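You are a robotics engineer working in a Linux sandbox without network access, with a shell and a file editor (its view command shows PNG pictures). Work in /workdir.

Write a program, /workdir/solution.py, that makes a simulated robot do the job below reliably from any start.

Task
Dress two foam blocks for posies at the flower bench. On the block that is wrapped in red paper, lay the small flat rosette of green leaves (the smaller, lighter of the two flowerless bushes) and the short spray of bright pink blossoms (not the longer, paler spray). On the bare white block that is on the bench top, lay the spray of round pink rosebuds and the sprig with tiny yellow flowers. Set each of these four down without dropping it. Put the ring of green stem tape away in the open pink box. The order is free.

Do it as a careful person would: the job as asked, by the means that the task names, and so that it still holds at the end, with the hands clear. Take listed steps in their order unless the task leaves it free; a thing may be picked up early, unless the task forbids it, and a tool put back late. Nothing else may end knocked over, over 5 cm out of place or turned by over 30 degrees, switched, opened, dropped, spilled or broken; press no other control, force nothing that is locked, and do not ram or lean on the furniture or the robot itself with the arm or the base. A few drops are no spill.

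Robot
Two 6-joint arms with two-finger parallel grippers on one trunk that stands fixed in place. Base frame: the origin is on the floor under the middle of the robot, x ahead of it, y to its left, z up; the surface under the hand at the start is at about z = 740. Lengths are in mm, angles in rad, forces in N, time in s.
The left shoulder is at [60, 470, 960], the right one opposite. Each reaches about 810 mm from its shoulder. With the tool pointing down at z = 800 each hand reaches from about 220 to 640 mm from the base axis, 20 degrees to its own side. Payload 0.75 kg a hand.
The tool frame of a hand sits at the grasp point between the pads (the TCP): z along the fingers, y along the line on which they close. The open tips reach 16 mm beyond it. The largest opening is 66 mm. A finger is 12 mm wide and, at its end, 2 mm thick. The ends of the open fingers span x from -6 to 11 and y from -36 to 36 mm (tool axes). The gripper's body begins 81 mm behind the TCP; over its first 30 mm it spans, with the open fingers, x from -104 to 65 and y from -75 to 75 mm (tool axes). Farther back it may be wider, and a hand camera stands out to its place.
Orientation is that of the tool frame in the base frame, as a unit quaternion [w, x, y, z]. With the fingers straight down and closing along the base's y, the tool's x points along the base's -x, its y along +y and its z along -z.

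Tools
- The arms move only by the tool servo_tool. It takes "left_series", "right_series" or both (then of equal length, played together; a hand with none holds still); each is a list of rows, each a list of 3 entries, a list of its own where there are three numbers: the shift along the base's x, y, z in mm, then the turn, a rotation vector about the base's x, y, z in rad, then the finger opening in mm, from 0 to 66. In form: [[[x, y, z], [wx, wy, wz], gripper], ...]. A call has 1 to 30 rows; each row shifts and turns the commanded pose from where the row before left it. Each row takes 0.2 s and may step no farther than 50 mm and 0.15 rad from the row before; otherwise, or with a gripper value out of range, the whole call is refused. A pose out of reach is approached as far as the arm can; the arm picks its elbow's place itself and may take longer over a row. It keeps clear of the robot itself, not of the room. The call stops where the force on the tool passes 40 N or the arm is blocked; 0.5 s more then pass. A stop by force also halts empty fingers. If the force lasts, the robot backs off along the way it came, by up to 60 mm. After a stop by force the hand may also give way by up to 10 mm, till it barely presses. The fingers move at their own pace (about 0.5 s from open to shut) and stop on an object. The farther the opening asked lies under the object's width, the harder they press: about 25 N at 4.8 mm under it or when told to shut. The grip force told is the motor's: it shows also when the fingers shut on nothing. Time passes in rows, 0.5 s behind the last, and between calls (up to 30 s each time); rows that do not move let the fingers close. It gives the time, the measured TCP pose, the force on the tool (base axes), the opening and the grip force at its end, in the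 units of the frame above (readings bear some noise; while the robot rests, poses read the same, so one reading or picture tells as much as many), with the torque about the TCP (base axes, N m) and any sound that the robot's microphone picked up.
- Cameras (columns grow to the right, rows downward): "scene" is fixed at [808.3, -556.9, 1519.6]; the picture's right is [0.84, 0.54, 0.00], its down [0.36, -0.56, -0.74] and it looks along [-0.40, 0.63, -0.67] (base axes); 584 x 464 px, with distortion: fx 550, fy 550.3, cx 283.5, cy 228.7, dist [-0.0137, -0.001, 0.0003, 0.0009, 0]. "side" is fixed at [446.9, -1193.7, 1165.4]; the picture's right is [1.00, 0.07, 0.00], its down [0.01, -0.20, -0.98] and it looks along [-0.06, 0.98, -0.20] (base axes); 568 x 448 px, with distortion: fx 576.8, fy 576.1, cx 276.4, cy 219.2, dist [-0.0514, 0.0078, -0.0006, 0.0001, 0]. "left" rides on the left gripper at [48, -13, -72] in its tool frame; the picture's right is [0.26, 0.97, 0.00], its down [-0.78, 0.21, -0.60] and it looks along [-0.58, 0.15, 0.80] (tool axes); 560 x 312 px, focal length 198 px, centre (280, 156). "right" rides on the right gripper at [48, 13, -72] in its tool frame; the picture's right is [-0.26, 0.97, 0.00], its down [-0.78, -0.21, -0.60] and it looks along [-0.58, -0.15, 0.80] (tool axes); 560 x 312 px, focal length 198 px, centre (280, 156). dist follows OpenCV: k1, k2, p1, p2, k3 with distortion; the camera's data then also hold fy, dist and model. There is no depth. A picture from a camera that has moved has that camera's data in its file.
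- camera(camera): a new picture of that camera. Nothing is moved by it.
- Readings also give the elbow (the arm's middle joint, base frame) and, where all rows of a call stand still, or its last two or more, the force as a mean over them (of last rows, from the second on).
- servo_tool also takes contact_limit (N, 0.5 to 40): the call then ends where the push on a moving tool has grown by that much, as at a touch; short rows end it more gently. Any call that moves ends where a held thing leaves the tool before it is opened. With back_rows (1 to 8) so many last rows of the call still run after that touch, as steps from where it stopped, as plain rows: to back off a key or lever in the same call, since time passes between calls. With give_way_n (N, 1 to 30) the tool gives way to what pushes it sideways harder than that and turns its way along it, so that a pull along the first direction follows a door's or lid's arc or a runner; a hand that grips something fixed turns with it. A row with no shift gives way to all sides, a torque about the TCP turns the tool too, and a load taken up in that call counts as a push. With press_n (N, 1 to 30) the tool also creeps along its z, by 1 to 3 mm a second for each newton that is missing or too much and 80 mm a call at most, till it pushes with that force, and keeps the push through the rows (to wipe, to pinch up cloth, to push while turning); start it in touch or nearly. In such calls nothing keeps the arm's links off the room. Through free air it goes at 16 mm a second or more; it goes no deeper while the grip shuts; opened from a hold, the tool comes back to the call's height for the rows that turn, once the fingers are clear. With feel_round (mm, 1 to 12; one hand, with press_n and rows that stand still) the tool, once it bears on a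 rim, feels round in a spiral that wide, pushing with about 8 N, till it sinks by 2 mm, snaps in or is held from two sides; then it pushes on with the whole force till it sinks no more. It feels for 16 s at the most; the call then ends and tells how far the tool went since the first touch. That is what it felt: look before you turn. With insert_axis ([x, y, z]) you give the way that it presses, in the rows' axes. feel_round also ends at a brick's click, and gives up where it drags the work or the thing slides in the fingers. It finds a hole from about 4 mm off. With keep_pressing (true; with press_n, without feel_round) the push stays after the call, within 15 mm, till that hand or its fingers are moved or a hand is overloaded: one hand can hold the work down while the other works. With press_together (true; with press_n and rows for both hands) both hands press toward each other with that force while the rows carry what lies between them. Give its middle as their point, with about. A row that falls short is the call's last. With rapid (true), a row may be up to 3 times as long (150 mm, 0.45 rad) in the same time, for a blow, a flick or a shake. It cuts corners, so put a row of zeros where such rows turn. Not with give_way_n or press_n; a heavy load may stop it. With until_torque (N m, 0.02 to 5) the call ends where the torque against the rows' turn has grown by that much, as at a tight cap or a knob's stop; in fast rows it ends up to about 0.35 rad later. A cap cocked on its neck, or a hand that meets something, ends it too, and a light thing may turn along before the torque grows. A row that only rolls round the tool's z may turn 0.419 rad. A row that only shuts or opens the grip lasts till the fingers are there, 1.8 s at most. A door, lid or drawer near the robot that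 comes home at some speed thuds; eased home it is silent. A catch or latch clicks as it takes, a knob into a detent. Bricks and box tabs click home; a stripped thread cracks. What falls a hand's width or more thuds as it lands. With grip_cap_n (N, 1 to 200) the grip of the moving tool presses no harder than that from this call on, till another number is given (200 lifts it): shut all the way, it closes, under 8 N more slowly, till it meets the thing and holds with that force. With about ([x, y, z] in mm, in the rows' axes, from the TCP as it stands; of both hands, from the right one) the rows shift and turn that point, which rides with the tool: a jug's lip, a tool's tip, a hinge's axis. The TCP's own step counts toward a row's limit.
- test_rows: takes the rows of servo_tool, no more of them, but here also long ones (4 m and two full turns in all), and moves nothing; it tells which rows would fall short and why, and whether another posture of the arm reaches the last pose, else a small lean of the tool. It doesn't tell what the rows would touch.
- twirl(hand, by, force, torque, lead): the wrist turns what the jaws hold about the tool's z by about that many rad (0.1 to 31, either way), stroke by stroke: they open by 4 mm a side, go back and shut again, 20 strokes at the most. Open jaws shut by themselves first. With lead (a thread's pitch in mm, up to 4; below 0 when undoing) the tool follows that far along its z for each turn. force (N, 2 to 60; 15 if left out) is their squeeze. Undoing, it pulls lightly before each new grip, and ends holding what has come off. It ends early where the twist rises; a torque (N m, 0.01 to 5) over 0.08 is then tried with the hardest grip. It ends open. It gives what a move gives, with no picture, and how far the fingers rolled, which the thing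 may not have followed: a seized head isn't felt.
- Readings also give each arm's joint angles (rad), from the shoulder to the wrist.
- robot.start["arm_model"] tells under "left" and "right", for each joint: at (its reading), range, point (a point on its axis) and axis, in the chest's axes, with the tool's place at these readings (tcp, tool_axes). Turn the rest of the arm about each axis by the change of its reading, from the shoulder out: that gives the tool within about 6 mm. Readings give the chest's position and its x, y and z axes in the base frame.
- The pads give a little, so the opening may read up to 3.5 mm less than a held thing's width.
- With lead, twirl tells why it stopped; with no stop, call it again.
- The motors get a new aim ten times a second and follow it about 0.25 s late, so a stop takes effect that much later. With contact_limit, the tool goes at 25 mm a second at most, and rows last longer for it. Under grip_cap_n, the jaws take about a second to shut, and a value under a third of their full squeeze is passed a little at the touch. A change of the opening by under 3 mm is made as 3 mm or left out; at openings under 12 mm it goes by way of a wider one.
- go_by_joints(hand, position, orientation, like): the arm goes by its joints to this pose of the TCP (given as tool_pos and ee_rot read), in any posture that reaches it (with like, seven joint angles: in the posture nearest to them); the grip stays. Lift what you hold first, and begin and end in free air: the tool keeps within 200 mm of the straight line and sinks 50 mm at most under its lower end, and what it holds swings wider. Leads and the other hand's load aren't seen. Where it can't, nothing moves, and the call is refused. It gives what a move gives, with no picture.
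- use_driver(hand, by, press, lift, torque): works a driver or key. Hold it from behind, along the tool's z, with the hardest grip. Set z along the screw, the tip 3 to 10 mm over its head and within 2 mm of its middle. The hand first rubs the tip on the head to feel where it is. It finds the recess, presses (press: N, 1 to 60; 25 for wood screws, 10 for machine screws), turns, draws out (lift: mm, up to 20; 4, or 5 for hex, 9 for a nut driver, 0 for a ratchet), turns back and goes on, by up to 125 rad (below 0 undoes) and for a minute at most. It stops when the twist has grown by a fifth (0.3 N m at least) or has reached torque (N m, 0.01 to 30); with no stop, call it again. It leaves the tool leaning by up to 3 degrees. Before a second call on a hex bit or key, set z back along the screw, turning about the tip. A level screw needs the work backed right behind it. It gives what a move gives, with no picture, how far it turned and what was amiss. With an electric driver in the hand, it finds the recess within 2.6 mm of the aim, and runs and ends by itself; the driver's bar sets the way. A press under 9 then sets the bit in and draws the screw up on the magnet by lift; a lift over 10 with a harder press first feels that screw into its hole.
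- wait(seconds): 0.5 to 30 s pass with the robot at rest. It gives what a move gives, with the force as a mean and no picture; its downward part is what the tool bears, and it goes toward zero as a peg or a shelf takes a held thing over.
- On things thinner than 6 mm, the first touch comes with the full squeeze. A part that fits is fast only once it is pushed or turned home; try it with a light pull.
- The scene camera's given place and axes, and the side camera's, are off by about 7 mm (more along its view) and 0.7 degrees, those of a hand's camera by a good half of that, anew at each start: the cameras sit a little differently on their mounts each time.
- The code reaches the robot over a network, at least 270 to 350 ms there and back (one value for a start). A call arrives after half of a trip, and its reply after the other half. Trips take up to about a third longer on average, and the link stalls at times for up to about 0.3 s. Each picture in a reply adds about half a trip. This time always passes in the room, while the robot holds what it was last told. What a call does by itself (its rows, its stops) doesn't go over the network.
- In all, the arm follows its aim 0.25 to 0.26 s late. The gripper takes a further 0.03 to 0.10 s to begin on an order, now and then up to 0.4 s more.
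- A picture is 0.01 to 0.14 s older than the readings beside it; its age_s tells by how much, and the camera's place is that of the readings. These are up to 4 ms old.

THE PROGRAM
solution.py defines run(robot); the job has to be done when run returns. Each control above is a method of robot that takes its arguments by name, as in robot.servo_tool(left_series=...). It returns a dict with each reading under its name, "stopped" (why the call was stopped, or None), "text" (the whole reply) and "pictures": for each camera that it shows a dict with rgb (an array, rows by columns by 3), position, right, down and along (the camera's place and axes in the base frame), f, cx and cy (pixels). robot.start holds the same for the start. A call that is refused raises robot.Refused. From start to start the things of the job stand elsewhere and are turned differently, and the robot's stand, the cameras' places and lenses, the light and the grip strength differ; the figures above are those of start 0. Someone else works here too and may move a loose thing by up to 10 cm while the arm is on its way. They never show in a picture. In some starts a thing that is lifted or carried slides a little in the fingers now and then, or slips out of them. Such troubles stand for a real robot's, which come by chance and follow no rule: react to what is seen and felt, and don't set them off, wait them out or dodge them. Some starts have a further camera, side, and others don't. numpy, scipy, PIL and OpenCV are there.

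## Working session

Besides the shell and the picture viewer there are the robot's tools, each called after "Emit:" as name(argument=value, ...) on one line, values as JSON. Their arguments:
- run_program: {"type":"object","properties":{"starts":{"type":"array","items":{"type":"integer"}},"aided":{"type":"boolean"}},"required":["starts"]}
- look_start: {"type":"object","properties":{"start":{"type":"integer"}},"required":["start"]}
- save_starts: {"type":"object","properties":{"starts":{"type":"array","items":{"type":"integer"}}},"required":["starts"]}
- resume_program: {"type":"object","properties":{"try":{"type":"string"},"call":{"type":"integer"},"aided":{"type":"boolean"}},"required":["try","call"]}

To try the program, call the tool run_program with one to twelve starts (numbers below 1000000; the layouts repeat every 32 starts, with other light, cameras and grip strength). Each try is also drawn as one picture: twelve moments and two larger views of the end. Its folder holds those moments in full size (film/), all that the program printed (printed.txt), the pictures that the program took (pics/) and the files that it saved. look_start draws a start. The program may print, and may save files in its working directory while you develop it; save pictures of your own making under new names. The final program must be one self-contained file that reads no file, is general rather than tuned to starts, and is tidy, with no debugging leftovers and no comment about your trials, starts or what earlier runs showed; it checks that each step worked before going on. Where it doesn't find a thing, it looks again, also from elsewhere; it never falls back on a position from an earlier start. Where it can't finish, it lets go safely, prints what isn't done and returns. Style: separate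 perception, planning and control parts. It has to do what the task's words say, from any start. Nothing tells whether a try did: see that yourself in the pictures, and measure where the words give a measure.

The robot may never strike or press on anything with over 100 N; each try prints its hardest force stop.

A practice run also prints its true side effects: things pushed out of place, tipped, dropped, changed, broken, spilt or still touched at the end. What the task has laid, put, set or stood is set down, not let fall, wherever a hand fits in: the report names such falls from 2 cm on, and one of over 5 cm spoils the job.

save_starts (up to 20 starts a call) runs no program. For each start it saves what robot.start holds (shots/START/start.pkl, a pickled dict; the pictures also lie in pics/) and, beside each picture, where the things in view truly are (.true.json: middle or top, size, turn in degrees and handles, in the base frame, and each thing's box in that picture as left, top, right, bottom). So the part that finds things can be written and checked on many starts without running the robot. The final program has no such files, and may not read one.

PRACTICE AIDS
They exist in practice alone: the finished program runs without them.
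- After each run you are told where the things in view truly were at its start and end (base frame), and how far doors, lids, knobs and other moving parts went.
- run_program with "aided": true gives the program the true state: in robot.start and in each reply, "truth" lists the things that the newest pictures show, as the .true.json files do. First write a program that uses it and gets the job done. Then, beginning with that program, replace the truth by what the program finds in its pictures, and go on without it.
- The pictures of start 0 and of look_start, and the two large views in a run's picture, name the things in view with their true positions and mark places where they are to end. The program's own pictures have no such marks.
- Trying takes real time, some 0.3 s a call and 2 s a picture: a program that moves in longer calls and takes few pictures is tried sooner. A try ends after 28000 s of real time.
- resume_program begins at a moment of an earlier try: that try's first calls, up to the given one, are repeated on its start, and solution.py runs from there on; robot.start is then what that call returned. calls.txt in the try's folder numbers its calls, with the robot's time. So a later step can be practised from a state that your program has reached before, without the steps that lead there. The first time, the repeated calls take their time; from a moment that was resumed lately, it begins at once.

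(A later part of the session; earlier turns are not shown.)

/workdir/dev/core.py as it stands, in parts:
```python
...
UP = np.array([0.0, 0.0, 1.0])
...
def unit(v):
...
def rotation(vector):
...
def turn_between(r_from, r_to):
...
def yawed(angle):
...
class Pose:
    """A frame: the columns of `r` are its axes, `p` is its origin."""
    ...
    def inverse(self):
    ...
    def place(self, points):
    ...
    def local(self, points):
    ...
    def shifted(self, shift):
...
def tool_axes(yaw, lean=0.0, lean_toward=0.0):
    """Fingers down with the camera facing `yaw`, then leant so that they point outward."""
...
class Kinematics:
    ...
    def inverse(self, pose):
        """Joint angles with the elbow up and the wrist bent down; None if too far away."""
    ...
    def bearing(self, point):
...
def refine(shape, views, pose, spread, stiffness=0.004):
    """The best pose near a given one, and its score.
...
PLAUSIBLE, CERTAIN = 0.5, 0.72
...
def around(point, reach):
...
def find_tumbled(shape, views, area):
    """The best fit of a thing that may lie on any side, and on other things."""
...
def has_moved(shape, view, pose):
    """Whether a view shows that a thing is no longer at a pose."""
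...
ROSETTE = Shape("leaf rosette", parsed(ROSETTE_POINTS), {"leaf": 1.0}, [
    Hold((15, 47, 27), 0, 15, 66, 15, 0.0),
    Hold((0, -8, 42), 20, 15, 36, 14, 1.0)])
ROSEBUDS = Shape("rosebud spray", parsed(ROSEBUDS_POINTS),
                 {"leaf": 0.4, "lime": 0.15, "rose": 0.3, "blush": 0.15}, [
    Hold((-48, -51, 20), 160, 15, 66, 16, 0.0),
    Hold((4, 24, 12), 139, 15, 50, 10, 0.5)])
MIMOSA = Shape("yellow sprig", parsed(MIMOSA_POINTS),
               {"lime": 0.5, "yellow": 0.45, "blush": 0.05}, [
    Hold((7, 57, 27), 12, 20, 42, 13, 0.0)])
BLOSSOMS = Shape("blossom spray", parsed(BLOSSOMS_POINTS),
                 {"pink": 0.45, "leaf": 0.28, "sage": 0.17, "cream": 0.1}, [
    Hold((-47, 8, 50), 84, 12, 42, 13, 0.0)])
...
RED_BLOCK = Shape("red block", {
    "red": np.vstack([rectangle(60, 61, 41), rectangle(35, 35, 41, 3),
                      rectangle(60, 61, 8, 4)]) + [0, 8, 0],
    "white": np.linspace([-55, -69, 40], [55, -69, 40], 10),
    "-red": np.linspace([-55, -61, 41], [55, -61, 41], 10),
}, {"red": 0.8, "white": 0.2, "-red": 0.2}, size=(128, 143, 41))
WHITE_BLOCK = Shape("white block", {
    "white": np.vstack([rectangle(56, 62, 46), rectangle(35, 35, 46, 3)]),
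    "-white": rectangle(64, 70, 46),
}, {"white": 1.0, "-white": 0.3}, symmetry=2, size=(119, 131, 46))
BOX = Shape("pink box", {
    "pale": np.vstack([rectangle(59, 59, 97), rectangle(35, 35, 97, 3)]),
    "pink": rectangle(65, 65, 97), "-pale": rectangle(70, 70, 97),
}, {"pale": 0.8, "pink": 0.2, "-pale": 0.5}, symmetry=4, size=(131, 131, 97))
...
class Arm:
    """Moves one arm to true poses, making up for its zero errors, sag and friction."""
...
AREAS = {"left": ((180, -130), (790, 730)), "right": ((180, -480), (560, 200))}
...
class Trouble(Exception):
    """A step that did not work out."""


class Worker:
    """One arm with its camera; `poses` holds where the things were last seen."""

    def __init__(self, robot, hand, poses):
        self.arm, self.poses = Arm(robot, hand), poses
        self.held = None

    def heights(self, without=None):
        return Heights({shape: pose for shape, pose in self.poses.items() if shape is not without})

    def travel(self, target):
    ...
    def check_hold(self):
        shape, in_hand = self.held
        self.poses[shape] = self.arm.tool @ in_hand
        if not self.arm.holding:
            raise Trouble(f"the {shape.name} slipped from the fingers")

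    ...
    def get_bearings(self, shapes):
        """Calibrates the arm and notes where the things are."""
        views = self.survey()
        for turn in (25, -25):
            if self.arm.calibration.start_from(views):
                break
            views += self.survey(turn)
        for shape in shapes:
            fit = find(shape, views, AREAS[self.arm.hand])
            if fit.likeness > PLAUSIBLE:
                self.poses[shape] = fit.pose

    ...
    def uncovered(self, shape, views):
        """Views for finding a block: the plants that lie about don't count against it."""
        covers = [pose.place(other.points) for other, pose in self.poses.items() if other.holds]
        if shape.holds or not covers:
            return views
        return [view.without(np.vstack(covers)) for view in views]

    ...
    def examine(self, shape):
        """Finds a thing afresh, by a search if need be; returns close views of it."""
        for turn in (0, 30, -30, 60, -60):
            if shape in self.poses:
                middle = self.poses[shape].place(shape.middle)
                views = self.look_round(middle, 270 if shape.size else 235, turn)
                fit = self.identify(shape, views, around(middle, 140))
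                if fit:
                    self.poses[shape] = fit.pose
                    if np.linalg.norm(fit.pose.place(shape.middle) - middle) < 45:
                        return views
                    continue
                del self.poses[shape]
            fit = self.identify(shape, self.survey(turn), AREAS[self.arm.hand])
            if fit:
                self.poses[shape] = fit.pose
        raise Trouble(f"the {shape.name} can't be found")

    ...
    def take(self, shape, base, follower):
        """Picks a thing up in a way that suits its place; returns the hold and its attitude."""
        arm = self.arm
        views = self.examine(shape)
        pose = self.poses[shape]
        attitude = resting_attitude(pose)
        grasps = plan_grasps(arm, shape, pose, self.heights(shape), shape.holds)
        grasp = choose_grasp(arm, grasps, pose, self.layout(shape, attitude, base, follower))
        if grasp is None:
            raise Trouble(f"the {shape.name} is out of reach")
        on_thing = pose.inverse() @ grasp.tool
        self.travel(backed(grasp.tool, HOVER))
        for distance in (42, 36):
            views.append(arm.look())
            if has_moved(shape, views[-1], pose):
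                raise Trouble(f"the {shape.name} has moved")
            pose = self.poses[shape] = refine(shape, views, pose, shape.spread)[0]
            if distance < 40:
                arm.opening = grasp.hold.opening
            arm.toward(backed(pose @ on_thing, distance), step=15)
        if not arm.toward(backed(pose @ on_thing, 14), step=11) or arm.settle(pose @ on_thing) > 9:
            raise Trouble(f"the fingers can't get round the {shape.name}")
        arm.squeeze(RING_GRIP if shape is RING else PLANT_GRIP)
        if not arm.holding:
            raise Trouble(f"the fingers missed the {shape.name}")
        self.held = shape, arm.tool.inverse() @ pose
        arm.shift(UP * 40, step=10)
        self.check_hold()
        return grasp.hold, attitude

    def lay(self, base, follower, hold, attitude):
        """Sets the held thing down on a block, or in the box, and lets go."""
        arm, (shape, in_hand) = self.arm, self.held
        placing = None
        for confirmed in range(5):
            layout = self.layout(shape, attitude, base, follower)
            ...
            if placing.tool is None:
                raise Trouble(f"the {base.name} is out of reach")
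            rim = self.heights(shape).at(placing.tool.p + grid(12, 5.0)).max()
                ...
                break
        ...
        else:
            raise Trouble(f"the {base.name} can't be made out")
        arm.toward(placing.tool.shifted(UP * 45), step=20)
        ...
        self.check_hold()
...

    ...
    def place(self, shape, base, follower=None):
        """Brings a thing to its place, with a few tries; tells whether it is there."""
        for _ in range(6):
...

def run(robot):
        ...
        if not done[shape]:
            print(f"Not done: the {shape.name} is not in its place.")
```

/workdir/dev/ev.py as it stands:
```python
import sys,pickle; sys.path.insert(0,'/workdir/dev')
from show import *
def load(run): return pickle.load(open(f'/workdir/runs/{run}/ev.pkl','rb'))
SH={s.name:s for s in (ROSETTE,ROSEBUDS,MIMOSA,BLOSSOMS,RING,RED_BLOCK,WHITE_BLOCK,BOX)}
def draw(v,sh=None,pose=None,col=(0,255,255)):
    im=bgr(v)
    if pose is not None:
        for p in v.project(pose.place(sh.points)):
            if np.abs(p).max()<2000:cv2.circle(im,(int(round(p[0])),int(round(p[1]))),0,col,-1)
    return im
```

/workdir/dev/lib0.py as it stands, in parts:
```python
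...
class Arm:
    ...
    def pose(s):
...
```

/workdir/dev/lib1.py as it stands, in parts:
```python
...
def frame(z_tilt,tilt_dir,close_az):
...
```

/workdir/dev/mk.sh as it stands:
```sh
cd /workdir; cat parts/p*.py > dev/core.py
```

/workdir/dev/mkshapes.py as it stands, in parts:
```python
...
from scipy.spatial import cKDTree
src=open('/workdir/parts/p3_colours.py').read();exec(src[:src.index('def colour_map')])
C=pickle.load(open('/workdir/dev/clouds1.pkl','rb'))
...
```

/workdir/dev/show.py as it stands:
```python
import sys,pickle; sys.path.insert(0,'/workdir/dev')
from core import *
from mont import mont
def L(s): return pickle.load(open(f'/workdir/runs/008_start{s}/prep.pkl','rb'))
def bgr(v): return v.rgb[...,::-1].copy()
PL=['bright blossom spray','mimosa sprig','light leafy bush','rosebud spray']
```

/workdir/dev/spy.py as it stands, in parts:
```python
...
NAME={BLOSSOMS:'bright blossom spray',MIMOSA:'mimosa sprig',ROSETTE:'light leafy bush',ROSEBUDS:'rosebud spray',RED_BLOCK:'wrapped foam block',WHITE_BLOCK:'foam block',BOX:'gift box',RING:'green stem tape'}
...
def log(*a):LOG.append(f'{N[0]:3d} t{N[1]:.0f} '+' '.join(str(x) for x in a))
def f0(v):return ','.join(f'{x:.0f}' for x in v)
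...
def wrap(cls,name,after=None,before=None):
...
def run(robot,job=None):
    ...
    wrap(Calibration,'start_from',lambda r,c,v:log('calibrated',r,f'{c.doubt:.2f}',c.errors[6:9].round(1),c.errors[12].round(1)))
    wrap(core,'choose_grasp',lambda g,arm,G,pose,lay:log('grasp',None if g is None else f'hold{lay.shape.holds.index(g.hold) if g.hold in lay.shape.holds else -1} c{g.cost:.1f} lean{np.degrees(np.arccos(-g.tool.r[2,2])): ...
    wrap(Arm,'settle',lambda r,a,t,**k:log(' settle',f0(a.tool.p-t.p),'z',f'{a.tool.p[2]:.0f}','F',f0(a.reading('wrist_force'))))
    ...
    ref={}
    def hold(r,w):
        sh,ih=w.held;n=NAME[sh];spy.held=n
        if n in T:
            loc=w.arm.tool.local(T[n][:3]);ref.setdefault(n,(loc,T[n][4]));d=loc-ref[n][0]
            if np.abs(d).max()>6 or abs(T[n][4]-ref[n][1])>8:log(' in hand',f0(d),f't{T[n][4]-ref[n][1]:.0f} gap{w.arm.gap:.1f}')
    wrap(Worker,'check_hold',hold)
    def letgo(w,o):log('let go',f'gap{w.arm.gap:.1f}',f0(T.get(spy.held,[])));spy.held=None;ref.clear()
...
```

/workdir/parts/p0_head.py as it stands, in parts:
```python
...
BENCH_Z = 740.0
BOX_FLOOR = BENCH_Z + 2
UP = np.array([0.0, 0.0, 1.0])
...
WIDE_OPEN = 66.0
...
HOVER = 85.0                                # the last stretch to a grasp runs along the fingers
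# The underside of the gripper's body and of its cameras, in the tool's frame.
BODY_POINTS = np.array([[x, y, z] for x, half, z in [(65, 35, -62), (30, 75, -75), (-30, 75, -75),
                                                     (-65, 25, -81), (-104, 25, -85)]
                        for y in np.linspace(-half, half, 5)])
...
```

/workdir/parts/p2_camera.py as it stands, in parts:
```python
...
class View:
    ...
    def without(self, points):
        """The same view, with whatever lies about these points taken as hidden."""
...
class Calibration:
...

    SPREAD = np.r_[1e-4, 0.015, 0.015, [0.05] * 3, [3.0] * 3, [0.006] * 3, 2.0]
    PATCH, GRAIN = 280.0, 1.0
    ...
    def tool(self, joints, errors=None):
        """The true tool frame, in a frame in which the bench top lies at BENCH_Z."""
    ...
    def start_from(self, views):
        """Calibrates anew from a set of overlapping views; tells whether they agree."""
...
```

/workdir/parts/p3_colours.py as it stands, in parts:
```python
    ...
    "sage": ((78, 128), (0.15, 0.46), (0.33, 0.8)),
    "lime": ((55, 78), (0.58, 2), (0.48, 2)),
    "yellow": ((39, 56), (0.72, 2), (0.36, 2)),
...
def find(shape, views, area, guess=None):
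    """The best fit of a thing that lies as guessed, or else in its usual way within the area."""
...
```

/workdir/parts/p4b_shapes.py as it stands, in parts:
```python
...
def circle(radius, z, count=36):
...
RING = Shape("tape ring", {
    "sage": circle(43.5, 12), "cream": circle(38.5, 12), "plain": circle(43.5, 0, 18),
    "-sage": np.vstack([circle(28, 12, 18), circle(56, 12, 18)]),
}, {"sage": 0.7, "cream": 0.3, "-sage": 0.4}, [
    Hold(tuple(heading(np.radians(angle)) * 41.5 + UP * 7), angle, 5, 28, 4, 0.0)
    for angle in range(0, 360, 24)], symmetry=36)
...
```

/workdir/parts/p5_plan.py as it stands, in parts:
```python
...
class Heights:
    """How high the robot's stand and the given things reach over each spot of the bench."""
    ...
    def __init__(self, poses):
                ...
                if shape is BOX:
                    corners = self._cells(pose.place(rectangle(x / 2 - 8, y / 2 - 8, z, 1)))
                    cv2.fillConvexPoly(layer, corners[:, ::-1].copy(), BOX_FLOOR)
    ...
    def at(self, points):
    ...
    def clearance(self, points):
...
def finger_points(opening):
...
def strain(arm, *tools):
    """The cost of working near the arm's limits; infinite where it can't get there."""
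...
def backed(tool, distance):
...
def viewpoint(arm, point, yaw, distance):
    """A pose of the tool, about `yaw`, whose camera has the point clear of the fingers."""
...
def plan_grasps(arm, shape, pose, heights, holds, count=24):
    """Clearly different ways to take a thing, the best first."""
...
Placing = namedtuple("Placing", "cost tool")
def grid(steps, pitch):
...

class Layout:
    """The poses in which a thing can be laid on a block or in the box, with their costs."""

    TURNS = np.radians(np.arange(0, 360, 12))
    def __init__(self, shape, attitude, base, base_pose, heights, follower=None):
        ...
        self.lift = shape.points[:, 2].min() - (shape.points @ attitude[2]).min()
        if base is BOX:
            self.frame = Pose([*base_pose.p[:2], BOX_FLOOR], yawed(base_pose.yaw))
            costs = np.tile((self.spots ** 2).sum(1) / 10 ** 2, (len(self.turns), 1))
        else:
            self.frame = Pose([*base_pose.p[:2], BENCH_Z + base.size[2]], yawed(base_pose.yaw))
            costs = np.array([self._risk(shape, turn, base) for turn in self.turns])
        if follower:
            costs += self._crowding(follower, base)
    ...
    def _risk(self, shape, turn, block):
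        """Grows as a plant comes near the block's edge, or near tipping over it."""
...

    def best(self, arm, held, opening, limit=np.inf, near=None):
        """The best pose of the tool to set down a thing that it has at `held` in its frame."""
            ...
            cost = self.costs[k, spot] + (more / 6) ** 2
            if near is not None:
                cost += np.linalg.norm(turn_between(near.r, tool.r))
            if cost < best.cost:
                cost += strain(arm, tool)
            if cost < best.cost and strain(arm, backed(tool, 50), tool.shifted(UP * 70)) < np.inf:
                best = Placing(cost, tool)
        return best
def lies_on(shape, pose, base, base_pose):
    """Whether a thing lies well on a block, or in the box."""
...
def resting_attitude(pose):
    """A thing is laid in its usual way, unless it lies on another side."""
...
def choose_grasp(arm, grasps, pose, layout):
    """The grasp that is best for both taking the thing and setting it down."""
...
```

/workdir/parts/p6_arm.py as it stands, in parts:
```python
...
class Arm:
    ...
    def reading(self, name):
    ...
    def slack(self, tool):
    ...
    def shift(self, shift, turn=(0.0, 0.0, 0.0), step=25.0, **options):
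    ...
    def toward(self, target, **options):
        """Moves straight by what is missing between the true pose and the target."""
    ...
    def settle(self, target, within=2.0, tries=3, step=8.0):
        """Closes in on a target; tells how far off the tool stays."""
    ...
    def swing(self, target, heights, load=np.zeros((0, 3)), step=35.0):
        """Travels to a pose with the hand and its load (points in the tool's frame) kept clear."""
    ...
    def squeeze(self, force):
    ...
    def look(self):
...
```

```bash
cd /workdir && python3 - <<'E'
import re
p='parts/p3_colours.py';s=open(p).read()
s=s.replace('''    "lime": (''','''    "tape": ((86, 122), (0.16, 0.46), (0.2, 0.8)),
    "card": ((22, 70), (0.08, 0.4), (0.3, 2)),
    "lime": (''')
open(p,'w').write(s)
p='parts/p4b_shapes.py';s=open(p).read()
s=s.replace('''    "sage": circle(43.5, 12), "cream": circle(38.5, 12), "plain": circle(43.5, 0, 18),
    "-sage": np.vstack([circle(28, 12, 18), circle(56, 12, 18)]),
}, {"sage": 0.7, "cream": 0.3, "-sage": 0.4}, [''','''    "tape": circle(43.5, 12), "card": circle(38.5, 12), "plain": circle(43.5, 0, 18),
    "-tape": np.vstack([circle(28, 12, 18), circle(56, 12, 18)]),
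}, {"tape": 0.7, "card": 0.3, "-tape": 0.4}, [''')
open(p,'w').write(s)
E
sh dev/mk.sh; cat dev/t2.py | head -40; python3 - <<'E'
import sys; sys.path.insert(0,'/workdir/dev')
from ev import *
d=L(0);print(type(d),d.keys() if hasattr(d,'keys') else len(d))
E=load('011_start1')
for k in (0,4,5,6,7):
    f=find(RING,E[k][3],AREAS['right']);print(k,f.pose.p.round(),round(f.likeness,2),round(f.seen,1))
E
```

```text
import sys,time; sys.path.insert(0,'/workdir/dev')
from show import *
NOM={'rosebud spray':11,'light leafy bush':-178,'mimosa sprig':-91,'bright blossom spray':-90}
SH=dict(zip(PL,[BLOSSOMS,MIMOSA,ROSETTE,ROSEBUDS]))
FL=np.array([4,4,3,5,5,7.])
for n in PL:
  sh=SH[n];print(n)
  for s in(0,1,2,3,4,6,7,9):
    D=L(s);t=D['truth'][n];o=f'{s} '
    for V in(D['left'].views,D[n]):
        t0=time.time();c=sweep(sh,V,((200,-100),(850,700)),740,[np.eye(3)]);t1=time.time()
        R=sorted([refine(sh,V,p,FL) for p in c[:4]],key=lambda r:-r[1]);p=R[0][0]
        alt=[r for r in R if sh.distance(r[0],p)>12]
        e=p.p-[*t['centre'][:2],740];o+=f"| e {e[0]:4.0f}{e[1]:4.0f}{e[2]:4.0f} y{np.degrees(wrapped(p.yaw-np.radians(t['yaw']-NOM[n]))):5.0f} t{np.degrees(np.arccos(p.r[2,2])):3.0f} L{likeness(sh,V,p):.2f} s{R[0][1]:.2f} alt{alt[0][1] if alt else 0:.2f} {t1-t0:.1f}+{time.time()-t1:.1f}s "
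    print(o,t['tilt'])
<class 'dict'> dict_keys(['start', 'truth', 'left', 'right', 'bright blossom spray', 'mimosa sprig', 'light leafy bush', 'rosebud spray'])
0 [ 267. -148.  739.] 0.93 2.0
4 [ 323. -294.  740.] 0.87 2.0
5 [ 324. -294.  741.] 0.54 2.7
6 [ 323. -294.  741.] 0.6 3.2
7 [ 323. -294.  743.] 0.51 4.8
```

```bash
cd /workdir && python3 - <<'E'
import sys; sys.path.insert(0,'/workdir/dev')
from ev import *
for s in (0,1,2,3,4,6,7,9):
    D=L(s);V=D['right'].views
    for v in V:v.maps={}
    f=find(RING,V,AREAS['right']);t=D['truth']['green stem tape']['centre']
    V2=[v.without(f.pose.place(np.vstack([circle(43,12,90),circle(36,12,90)]))) for v in V]
    g=find(RING,V2,AREAS['right'])
    print(s,len(V),(f.pose.p-t).round(),round(f.likeness,2),round(f.seen,1),'alt',g.pose.p.round(),round(g.likeness,2),round(g.seen,1))
E
cat > dev/x1.py <<'E'
from spy import *
import spy as S
def job(robot):
    poses={};w=Worker(robot,'right',poses);arm=w.arm
    w.get_bearings([BOX,RING,RED_BLOCK])
    w.examine(BOX)
    hold,att=w.take(RING,BOX,None)
    sh,ih=w.held;b=poses[BOX]
    log('ring in hand',f0(ih.p),'box',f0(b.p),np.degrees(b.yaw).round())
    base=None
    for name,ang,off,lean in (('axis',0,0,0),('axis',0,12,0),('diag',45,0,0),('diag',45,15,0),('axis',0,12,7),('diag',45,15,7)):
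        best=None
        for k in range(4):
            r=tool_axes(b.yaw+np.radians(ang+90*k))
            d=r@ih.p;d[2]=0
            p=np.array([*b.p[:2],760.])-d+unit(d)*off
            r=r@rotation([0,-np.radians(lean),0])
            t=Pose(p,r)
            if (r@[1,0,0])[2]<-1e-3:
                t=Pose(p,r@rotation([0,2*np.radians(lean),0]))
            c=arm.slack(t)
            if best is None or c>best[0]:best=c,t
        t=best[1]
        w.travel(t.shifted(UP*135));arm.settle(t.shifted(UP*110),step=20);arm.settle(t.shifted(UP*50),step=12)
        log('TRY',name,off,lean)
        for z in (30,22,16,10,4,-2):
            arm.toward(t.shifted(UP*z),step=6);arm.look()
            log('  z',760+z,f0(arm.tool.p-t.shifted(UP*z).p),'F',f0(arm.reading('wrist_force')),'ring',f0(T['green stem tape']),'box',f0(T['gift box']))
        arm.shift(UP*130,step=20)
def run(robot):S.run(robot,job)
E
cat > solution.py <<'E'
import sys; sys.path.insert(0,'/workdir/dev')
from x1 import run
E
```

```text
0 5 [13.  1. -6.] 0.72 2.4 alt [ 174. -414.  740.] 0.25 0.0
1 5 [-10.  10.  -6.] 0.85 4.3 alt [ 549. -484.  740.] 0.19 1.2
2 5 [-3. -2. -6.] 0.81 4.9 alt [ 179. -439.  740.] 0.16 0.6
3 5 [ 4.  3. -6.] 0.82 4.0 alt [ 182. -429.  740.] 0.18 0.5
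4 5 [ 0.  1. -5.] 0.88 2.3 alt [ 178. -420.  740.] 0.13 0.3
6 5 [ 7.  4. -6.] 0.81 4.2 alt [ 185. -435.  740.] 0.13 0.5
7 5 [ 0.  5. -6.] 0.79 4.6 alt [ 177. -414.  740.] 0.14 0.6
9 5 [-3. -2. -6.] 0.74 4.0 alt [ 179. -447.  740.] 0.14 0.4
```

Emit:
run_program(starts=[1], aided=true)

```text
start 1: the program ran to its end; ended at 203 s after 136 calls; force stops 0; side effects: green tape is still touched; picture: runs/012_start1/film.png
truly, at the start (base frame, mm): light leafy bush middle [287.0, 261.0, 766.0], turned -178.0 degrees; wrapped foam block middle [356.0, 84.0, 761.0], turned 103.0 degrees; rosebud spray middle [407.0, 479.0, 756.0], turned 11.0 degrees; foam block middle [445.0, 262.0, 763.0], turned 9.0 degrees; mimosa sprig middle [590.0, 68.0, 759.0], turned -91.0 degrees; bright blossom spray middle [735.0, 269.0, 766.0], turned -90.0 degrees; green stem tape middle [282.0, -152.0, 746.0], turned 166.0 degrees; gift box middle [335.0, -311.0, 788.0], turned -108.0 degrees
truly, at the end (base frame, mm): light leafy bush middle [287.0, 261.0, 766.0], turned -178.0 degrees; wrapped foam block middle [356.0, 84.0, 761.0], turned 103.0 degrees; rosebud spray middle [407.0, 479.0, 756.0], turned 11.0 degrees; foam block middle [445.0, 262.0, 763.0], turned 9.0 degrees; mimosa sprig middle [590.0, 68.0, 759.0], turned -91.0 degrees; bright blossom spray middle [735.0, 269.0, 766.0], turned -90.0 degrees; green stem tape middle [316.0, -299.0, 864.0], turned 76.0 degrees; gift box middle [327.0, -317.0, 788.0], turned -104.0 degrees; gold wrapping sheet middle [587.0, -273.0, 747.0], its own corners [[499.0, -201.0, 750.0], [515.0, -362.0, 740.0], [674.0, -348.0, 740.0], [660.0, -184.0, 740.0]], 100% lying open; small grey offcut middle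 [640.0, -343.0, 747.0], its own corners [[617.0, -278.0, 754.0], [621.0, -346.0, 745.0], [662.0, -454.0, 741.0], [660.0, -293.0, 753.0]], 100% lying open; black paper offcut middle [607.0, -97.0, 744.0], its own corners [[533.0, -40.0, 756.0], [550.0, -155.0, 751.0], [675.0, -179.0, 741.0], [669.0, -15.0, 740.0]], 100% lying open; gold-edged maroon offcut middle [729.0, -302.0, 749.0], its own corners [[579.0, -163.0, 748.0], [555.0, -330.0, 747.0], [894.0, -396.0, 742.0], [887.0, -319.0, 751.0]], 100% lying open; long grey sheet middle [708.0, -358.0, 744.0], its own corners [[554.0, -252.0, 753.0], [526.0, -399.0, 740.0], [862.0, -464.0, 738.0], [890.0, -316.0, 747.0]], 100% lying open; square maroon offcut middle [706.0, -245.0, 750.0], its own corners [[697.0, -171.0, 741.0], [632.0, -224.0, 750.0], [715.0, -334.0, 751.0], [781.0, -251.0, 752.0]], 100% lying open; short maroon offcut middle [636.0, -109.0, 742.0], its own corners [[595.0, -81.0, 742.0], [580.0, -156.0, 748.0], [691.0, -184.0, 741.0], [678.0, -15.0, 740.0]], 100% lying open
```

```bash
cd /workdir && cat runs/012_start1/log.txt; ls runs/012_start1/pics | wc -l
```

```text
 10 t21 calibrated True 0.16 [ 2.1 -0.5 -0.2] -3.7
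 14 t37 identify pink box 2 L0.83 seen2.0 at 329,-301,740 y74 t0 true 335,-311,788,-108,0
 18 t46 identify tape ring 2 L0.94 seen2.0 at 273,-143,740 y-9 t0 true 282,-152,746,166,0
 18 t46 grasp hold2 c0.1 lean0 slack0.61 side1
 20 t50  moved? tape ring False L0.87 seen0.97 d1
 22 t53  moved? tape ring False L0.87 seen0.83 d1
 26 t59  settle -1,-0,-1 z 757 F -7,-9,4
 28 t62  squeeze gap7.4
 29 t64   ~ tape 283,-154,746,169,0 -> 279,-160,772,169,2
 29 t64 ring in hand 2,42,18 box 329,-301,740 74.0
 30 t68  in hand -4,11,1 t1 gap7.6
 32 t70  settle 1,-0,1 z 871 F -2,-2,4
 34 t74  settle 1,-0,-0 z 810 F -4,-2,3
 34 t74 TRY axis 0 0
 35 t76   ~ pink 335,-308,788,-107,0 -> 336,-303,788,-108,0
 36 t76   z 790 0,-1,1 F 2,1,6 ring 336,-313,780,-152,0 box 336,-303,788,-108,0
 38 t78   z 782 0,1,-0 F 2,2,5 ring 336,-311,770,-152,0 box 337,-302,788,-108,0
 40 t80   z 776 -0,1,1 F 2,2,6 ring 335,-311,765,-152,0 box 337,-302,788,-108,0
 42 t82   z 770 -0,-2,-1 F 1,0,6 ring 336,-314,758,-152,0 box 337,-302,788,-108,0
 44 t83   z 764 -1,-0,-1 F -1,-0,7 ring 335,-312,752,-151,0 box 337,-302,788,-108,0
 46 t85   z 758 -0,0,3 F -6,-4,15 ring 336,-312,750,-151,0 box 337,-302,788,-108,0
 48 t89  in hand -5,12,1 t2 gap7.4
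 51 t93  settle -2,-1,-2 z 868 F -8,-6,-1
 52 t96   ~ pink 336,-303,788,-108,0 -> 335,-308,788,-109,0
 52 t96   THUD
 54 t98  settle -1,-1,-2 z 808 F 4,3,4
 54 t98 TRY axis 12 0
 56 t100   z 790 1,0,2 F 1,1,6 ring 334,-324,776,-151,2 box 335,-308,788,-109,0
 58 t102   z 782 -1,-0,-1 F -1,-1,5 ring 332,-324,766,-151,2 box 335,-308,788,-109,0
 60 t104   z 776 1,1,1 F 2,2,5 ring 334,-323,761,-151,3 box 335,-308,788,-109,0
 62 t106   z 770 -2,-2,-1 F -6,-5,4 ring 330,-325,754,-152,2 box 334,-309,788,-109,0
 64 t108   z 764 1,-2,1 F -2,-3,7 ring 334,-326,751,-151,1 box 334,-309,788,-109,0
 66 t110   z 758 2,0,5 F -6,-7,20 ring 335,-324,750,-151,0 box 334,-309,788,-109,0
 70 t119  settle 0,-1,-1 z 869 F 2,1,5
 71 t121  settle 1,0,0 z 810 F 2,2,6
 71 t121 TRY diag 0 0
 72 t122   ~ pink 333,-311,788,-109,0 -> 338,-308,792,-108,2
 73 t122   z 790 5,1,7 F 1,1,17 ring 340,-313,782,164,1 box 338,-308,791,-108,2
 74 t125   ~ pink 338,-308,791,-108,2 -> 343,-307,788,-110,0
 75 t125   z 782 -3,-3,-7 F 2,3,6 ring 332,-317,762,163,1 box 343,-307,788,-110,0
 77 t126   z 776 -3,-2,-2 F -4,-2,5 ring 332,-316,761,164,1 box 343,-307,788,-110,0
 79 t128   z 770 -0,0,0 F -5,-2,6 ring 335,-314,757,164,1 box 343,-306,788,-110,0
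 81 t130   z 764 1,-1,0 F -5,-4,7 ring 335,-315,750,164,0 box 343,-306,788,-109,0
 83 t132   z 758 3,0,6 F -4,-5,20 ring 338,-314,750,164,0 box 344,-305,788,-109,0
 87 t139  settle 0,-1,2 z 872 F 0,-1,6
 88 t142   ~ pink 344,-305,788,-109,0 -> 339,-316,788,-107,0
 89 t143  settle 0,-0,-1 z 809 F 4,3,4
 89 t143 TRY diag 15 0
 91 t145   z 790 -0,0,1 F 0,-0,5 ring 322,-322,776,166,23 box 339,-316,788,-107,0
 93 t147   z 782 0,1,1 F 2,3,7 ring 323,-321,767,166,23 box 339,-316,788,-107,0
 95 t149   z 776 0,-1,-0 F -4,-2,7 ring 322,-322,764,165,18 box 339,-316,788,-107,0
 97 t151   z 770 0,-1,1 F 0,-3,9 ring 322,-323,758,165,10 box 339,-315,788,-107,0
 99 t153   z 764 2,0,1 F 2,-2,10 ring 324,-322,751,166,1 box 339,-315,788,-107,0
101 t155   z 758 2,-0,6 F -8,-8,24 ring 324,-322,750,165,0 box 339,-315,788,-107,0
102 t158   ~ pink 339,-315,788,-107,0 -> 333,-314,788,-108,0
105 t164  settle 0,-1,1 z 871 F 2,0,6
106 t166  settle 1,0,-1 z 809 F 2,2,6
106 t166 TRY axis 12 7
108 t168   z 790 1,-0,-0 F 2,2,6 ring 322,-313,776,120,7 box 333,-314,788,-108,0
110 t170   z 782 1,-0,1 F 3,2,5 ring 322,-313,769,120,7 box 333,-314,788,-108,0
112 t172   z 776 0,-0,-0 F 2,2,6 ring 321,-313,762,120,7 box 333,-314,788,-108,0
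114 t173   z 770 -1,-1,1 F 1,1,6 ring 320,-314,757,120,7 box 333,-314,788,-108,0
116 t175   z 764 0,-1,1 F -0,0,9 ring 321,-314,753,121,3 box 333,-314,788,-108,0
118 t177   z 758 1,-1,5 F -9,-6,23 ring 322,-313,750,120,1 box 333,-314,788,-108,0
120 t183  in hand -13,-10,3 t1 gap7.6
122 t186  settle -1,0,1 z 871 F 2,-0,6
123 t188  settle 1,1,-0 z 810 F 2,2,6
123 t188 TRY diag 15 7
124 t190   ~ pink 331,-315,788,-108,0 -> 333,-315,791,-108,2
125 t190   z 790 1,-0,-0 F 2,2,5 ring 324,-301,777,74,1 box 333,-315,791,-108,2
126 t192   ~ pink 333,-315,791,-108,2 -> 335,-316,788,-108,0
127 t192   z 782 1,-1,1 F 3,3,6 ring 323,-302,769,75,1 box 335,-316,788,-108,0
129 t194   z 776 0,-1,-0 F 2,1,6 ring 323,-302,763,75,1 box 335,-316,788,-108,0
131 t196   z 770 0,-1,-1 F 4,0,5 ring 323,-302,756,75,1 box 335,-316,788,-108,0
133 t198   z 764 0,-1,1 F -4,-4,10 ring 322,-301,752,74,1 box 335,-316,788,-108,0
135 t200   z 758 0,-0,5 F -9,-6,20 ring 323,-301,750,74,1 box 335,-316,787,-108,0
136 t203   ~ pink 335,-316,787,-108,0 -> 327,-317,788,-104,0
102
```

```bash
cd /workdir && python3 - <<'E'
p='parts/p0_head.py';s=open(p).read()
s=s.replace("BOX_FLOOR = BENCH_Z + 2","BOX_FLOOR = BENCH_Z + 4")
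s=s.replace("[(65, 35, -62), (30, 75, -75), (-30, 75, -75),","[(65, 35, -62), (30, 75, -80), (-30, 75, -80),")
open(p,'w').write(s)
p='parts/p2_camera.py';s=open(p).read()
s=s.replace("[3.0] * 3, [0.006] * 3, 2.0]","[2.5] * 3, [0.006] * 3, 1.0]")
open(p,'w').write(s)
p='parts/p5_plan.py';s=open(p).read()
s=s.replace('''class Layout:
    """The poses in which a thing can be laid on a block or in the box, with their costs."""
''','''def placing_cost(arm, tool):
    """The strain of setting a thing down at a pose; infinite if the way in or out is barred."""
    cost = strain(arm, tool)
    if cost < np.inf and strain(arm, backed(tool, 50), tool.shifted(UP * 70)) < np.inf:
        return cost
    return np.inf


class BoxLayout:
    """The ring goes into the box with its held side raised, so that the fingers clear the wall."""

    TILT, OFFSET = np.radians(14), 7.0

    def __init__(self, box_pose, heights):
        self.frame = Pose([*box_pose.p[:2], BOX_FLOOR], yawed(box_pose.yaw))
        self.heights = heights

    def best(self, arm, held, opening, limit=np.inf):
        """The best pose of the tool to set down the ring that it has at `held` in its frame."""
        best = Placing(limit, None)
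        grip = held.inverse().p
        turn = rotation([0, -self.TILT, 0]) @ yawed(-np.arctan2(grip[1], grip[0]))
        points = RING.points @ turn.T
        ring = Pose([-self.OFFSET, 0, 0] - points.mean(0) * [1, 1, 0] - UP * points[:, 2].min(), turn)
        hand = np.vstack([finger_points(opening), BODY_POINTS])
        for way in np.radians(np.arange(0, 360, 45)):
            tool = self.frame @ Pose(np.zeros(3), yawed(way)) @ ring @ held.inverse()
            short = max(0.0, -self.heights.clearance(tool.place(hand)))
            tool = tool.shifted(UP * short)
            cost = (short / 6) ** 2 + placing_cost(arm, tool)
            if cost < best.cost:
                best = Placing(cost, tool)
        return best


class BlockLayout:
    """The poses in which a plant can be laid on a block, with their costs."""
''')
s=s.replace('''        if base is BOX:
            self.frame = Pose([*base_pose.p[:2], BOX_FLOOR], yawed(base_pose.yaw))
            costs = np.tile((self.spots ** 2).sum(1) / 10 ** 2, (len(self.turns), 1))
        else:
            self.frame = Pose([*base_pose.p[:2], BENCH_Z + base.size[2]], yawed(base_pose.yaw))
            costs = np.array([self._risk(shape, turn, base) for turn in self.turns])
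''','''        self.frame = Pose([*base_pose.p[:2], BENCH_Z + base.size[2]], yawed(base_pose.yaw))
        costs = np.array([self._risk(shape, turn, base) for turn in self.turns])
''')
s=s.replace("limit=np.inf, near=None):","limit=np.inf):")
s=s.replace('''            if near is not None:
                cost += np.linalg.norm(turn_between(near.r, tool.r))
            if cost < best.cost:
                cost += strain(arm, tool)
            if cost < best.cost and strain(arm, backed(tool, 50), tool.shifted(UP * 70)) < np.inf:
''','''            if cost < best.cost:
                cost += placing_cost(arm, tool)
            if cost < best.cost:
''')
s=s.replace("x / 2 - 8, y / 2 - 8, z, 1","x / 2 - 4, y / 2 - 4, z, 1")
open(p,'w').write(s)
E
cat > parts/p7_job.py <<'E'
# ======================================================================================
# The job
# ======================================================================================

# Poses from which each hand looks over its side of the bench: place, yaw, lean and its direction.
SURVEYS = {
    "left": [((400, 260, 980), -150, 20, -30), ((380, 150, 960), -60, 0, 0),
             ((330, 290, 1000), 0, 0, 0), ((380, 380, 960), 70, 20, -100),
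             ((420, 330, 950), 110, 25, 30), ((560, 230, 960), -20, 10, -20)],
    "right": [((330, -130, 970), 50, 0, 0), ((300, -200, 950), 0, 0, 0),
              ((370, -130, 960), -70, 25, 60), ((330, -270, 980), 90, 15, -90),
              ((430, -190, 950), 170, 25, 20)],
}
AREAS = {"left": ((180, -130), (790, 730)), "right": ((180, -480), (560, 200))}
PARKING = {"left": (330, 430, 1020), "right": (330, -430, 1020)}
PLANT_GRIP, RING_GRIP = 9, 20

# A thing in the hand: its pose in the tool's frame, the hold, and the tool's pose when taken.
Load = namedtuple("Load", "shape in_hand hold taken_at")


class Trouble(Exception):
    """A step that did not work out."""


class NotFound(Trouble):
    """A thing that a search did not turn up."""


class Worker:
    """One arm with its camera; `poses` holds where the things were last seen."""

    def __init__(self, robot, hand, poses):
        self.arm, self.poses = Arm(robot, hand), poses
        self.load = None

    def heights(self, without=None):
        return Heights({shape: pose for shape, pose in self.poses.items() if shape is not without})

    def travel(self, target):
        if self.load is None:
            self.arm.swing(target, self.heights())
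            return
        shape, in_hand = self.load[:2]
        self.arm.swing(target, self.heights(shape), in_hand.place(shape.points))
        self.check_hold()

    def check_hold(self):
        shape, in_hand = self.load[:2]
        self.poses[shape] = self.arm.tool @ in_hand
        if not self.arm.holding:
            self.load = None
            self.arm.grip(WIDE_OPEN)
            raise Trouble(f"the {shape.name} slipped from the fingers")

    def park(self):
        self.travel(Pose(PARKING[self.arm.hand], tool_axes(0.0)))

    # Looking

    def survey(self, turn=0.0):
        views = []
        for place, yaw, lean, toward in SURVEYS[self.arm.hand]:
            target = Pose(place, tool_axes(*np.radians([yaw + turn, lean, toward])))
            if self.arm.slack(target) > 0:
                self.travel(target)
                views.append(self.arm.look())
        return views

    def get_bearings(self, shapes):
        """Calibrates the arm and notes where the things are."""
        views = self.survey()
        for turn in (25, -25):
            if self.arm.calibration.start_from(views):
                break
            views += self.survey(turn)
        for shape in shapes:
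            fit = find(shape, views, AREAS[self.arm.hand])
            if fit.likeness > PLAUSIBLE:
                self.poses[shape] = fit.pose

    def look_round(self, point, distance, turn=0.0):
        views = []
        for side in (-55, 55):
            yaw = self.arm.kinematics.bearing(point) + np.radians(side + turn)
            target = viewpoint(self.arm, point, yaw, distance)
            if target is not None:
                self.travel(target)
                views.append(self.arm.look())
        return views

    def uncovered(self, shape, views):
        """Views for finding a block: the plants that lie about don't count against it."""
        covers = [pose.place(other.points) for other, pose in self.poses.items() if other.holds]
        if shape.holds or not covers:
            return views
        return [view.without(np.vstack(covers)) for view in views]

    def identify(self, shape, views, area):
        if not views:
            return None
        views = self.uncovered(shape, views)
        fit = find(shape, views, area, self.poses.get(shape))
        if shape.holds and fit.likeness < CERTAIN:
            tumbled = find_tumbled(shape, views, area)
            if tumbled.score > fit.score + 0.08 * len(views):
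                fit = tumbled
        return fit if fit.likeness > PLAUSIBLE and fit.seen > 0.5 else None

    def examine(self, shape):
        """Finds a thing afresh, by a search if need be; returns close views of it."""
        for turn in (0, 30, -30, 60):
            if shape in self.poses:
                middle = self.poses[shape].place(shape.middle)
                views = self.look_round(middle, 270 if shape.size else 235, turn)
                fit = self.identify(shape, views, around(middle, 140))
                if fit:
                    self.poses[shape] = fit.pose
                    if np.linalg.norm(fit.pose.place(shape.middle) - middle) < 45:
                        return views
                    continue
                del self.poses[shape]
            fit = self.identify(shape, self.survey(turn), AREAS[self.arm.hand])
            if fit:
                self.poses[shape] = fit.pose
        raise NotFound(f"the {shape.name} can't be found")

    # Handling

    def layout(self, shape, attitude, base, follower):
        if base is BOX:
            return BoxLayout(self.poses[base], self.heights(shape))
        return BlockLayout(shape, attitude, base, self.poses[base], self.heights(shape), follower)

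    def take(self, shape, base, follower):
        """Picks a thing up in a way that suits its place; returns its attitude there."""
        arm = self.arm
        views = self.examine(shape)
        pose = self.poses[shape]
        attitude = resting_attitude(pose)
        grasps = plan_grasps(arm, shape, pose, self.heights(shape), shape.holds)
        grasp = choose_grasp(arm, grasps, pose, self.layout(shape, attitude, base, follower))
        if grasp is None:
            raise Trouble(f"the {shape.name} is out of reach")
        on_thing = pose.inverse() @ grasp.tool
        self.travel(backed(grasp.tool, HOVER))
        for distance in (42, 36):
            views.append(arm.look())
            if has_moved(shape, views[-1], pose):
                self.withdraw()
                raise Trouble(f"the {shape.name} has moved")
            pose = self.poses[shape] = refine(shape, views, pose, shape.spread)[0]
            if distance < 40:
                arm.opening = grasp.hold.opening
            arm.toward(backed(pose @ on_thing, distance), step=15)
        if not arm.toward(backed(pose @ on_thing, 14), step=11) or arm.settle(pose @ on_thing) > 9:
            self.withdraw()
            raise Trouble(f"the fingers can't get round the {shape.name}")
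        arm.squeeze(RING_GRIP if shape is RING else PLANT_GRIP)
        if not arm.holding:
            self.let_go(grasp.hold.opening)
            raise Trouble(f"the fingers missed the {shape.name}")
        self.load = Load(shape, arm.tool.inverse() @ pose, grasp.hold, arm.tool)
        arm.shift(UP * 40, step=10)
        self.check_hold()
        return attitude

    def is_there(self, base):
        return not has_moved(base, self.uncovered(base, [self.arm.look()])[0], self.poses[base])

    def lay(self, base, follower, attitude):
        """Sets the held thing down on a block, or in the box, and lets go."""
        arm, (shape, in_hand, hold, _) = self.arm, self.load
        opening = 18 if base is BOX else hold.opening
        for _ in range(5):
            layout = self.layout(shape, attitude, base, follower)
            tool = layout.best(arm, in_hand, opening).tool
            if tool is None:
                raise Trouble(f"the {base.name} is out of reach")
            rim = self.heights(shape).at(tool.p + grid(12, 5.0)).max()
            above = tool.shifted(UP * max(70, rim + 25 - layout.frame.p[2]))
            self.travel(above)
            if self.is_there(base):
                break
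            self.examine(base)
        else:
            raise Trouble(f"the {base.name} can't be made out")
        arm.toward(above.shifted(-UP * 15), step=15)
        self.lower(tool, opening)

    def lower(self, tool, opening):
        for height, step in ((22, 12), (0, 8)):
            self.check_hold()
            self.arm.settle(tool.shifted(UP * height), within=3, tries=2, step=step)
        self.check_hold()
        self.let_go(opening)

    def put_back(self):
        """Returns what the hand still holds to where it was taken."""
        self.travel(self.load.taken_at.shifted(UP * 70))
        self.lower(self.load.taken_at, self.load.hold.opening)

    def let_go(self, opening):
        self.load = None
        self.arm.grip(opening)
        self.withdraw()

    def withdraw(self):
        arm = self.arm
        arm.shift(-45 * arm.tool.r[:, 2], step=10, rest=0)
        arm.shift(UP * 50)
        arm.opening = WIDE_OPEN

    def is_placed(self, shape, base):
        views = self.examine(shape)
        covered = self.uncovered(base, views)
        if any(has_moved(base, view, self.poses[base]) for view in covered):
            self.examine(base)
        return lies_on(shape, self.poses[shape], base, self.poses[base])

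    def place(self, shape, base, follower=None):
        """Brings a thing to its place, with a few tries; tells whether it is there."""
        for _ in range(6):
            try:
                if self.load:
                    self.put_back()
                if base not in self.poses:
                    self.examine(base)
                self.lay(base, follower, self.take(shape, base, follower))
                if self.is_placed(shape, base):
                    return True
            except Trouble as trouble:
                print(f"Setback: {trouble}.")
                if isinstance(trouble, NotFound):
                    break
        if self.load:
            self.put_back()
        return False


def run(robot):
    poses = {}
    right, left = Worker(robot, "right", poses), Worker(robot, "left", poses)
    right.get_bearings([BOX, RING, RED_BLOCK])
    done = {RING: right.place(RING, BOX)}
    right.park()
    left.get_bearings([RED_BLOCK, WHITE_BLOCK, BLOSSOMS, ROSETTE, MIMOSA, ROSEBUDS])
    for first, second, block in ((BLOSSOMS, ROSETTE, RED_BLOCK), (MIMOSA, ROSEBUDS, WHITE_BLOCK)):
        done[first] = left.place(first, block, second)
        done[second] = left.place(second, block)
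    left.park()
    for shape in done:
        if not done[shape]:
            print(f"Not done: the {shape.name} is not in its place.")
E
sh dev/mk.sh
python3 - <<'E'
p='/workdir/dev/spy.py';s=open(p).read()
s=s.replace("lambda g,arm,G,pose,lay:log('grasp',None if g is None else f'hold{lay.shape.holds.index(g.hold) if g.hold in lay.shape.holds else -1} c{g.cost:.1f} lean{np.degrees(np.arccos(-g.tool.r[2,2])):.0f} slack{arm.slack(g.tool):.2f} side{g.tool.local(pose.place(lay.shape.middle))[0]:.0f}'))",
"lambda g,arm,G,pose,lay:log('grasp',None if g is None else f'hold{f0(g.hold.spot)} c{g.cost:.1f} lean{np.degrees(np.arccos(-g.tool.r[2,2])):.0f} slack{arm.slack(g.tool):.2f} side{g.tool.local(pose.p)[0]:.0f}'))")
s=s.replace('''    def hold(r,w):
        sh,ih=w.held;n=NAME[sh];spy.held=n
        if n in T:
            loc=w.arm.tool.local(T[n][:3]);ref.setdefault(n,(loc,T[n][4]));d=loc-ref[n][0]
            if np.abs(d).max()>6 or abs(T[n][4]-ref[n][1])>8:log(' in hand',f0(d),f't{T[n][4]-ref[n][1]:.0f} gap{w.arm.gap:.1f}')
    wrap(Worker,'check_hold',hold)''','''    def hold(w):
        sh,ih=w.load[:2];n=NAME[sh];spy.held=n
        if n in T:
            t=w.arm.tool;log(' held',f0(t.local(T[n][:3])),f'y{T[n][3]-np.degrees((t@ih).yaw):.0f} t{T[n][4]:.0f} z{T[n][2]:.0f} gap{w.arm.gap:.1f}')
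        if not w.arm.holding:spy.held=None;log('LOST',n)
    wrap(Worker,'check_hold',None,hold)''')
open(p,'w').write(s)
E
cat > solution.py <<'E'
import sys; sys.path.insert(0,'/workdir/dev')
from spy import run
E
```

```text
(no output)
```

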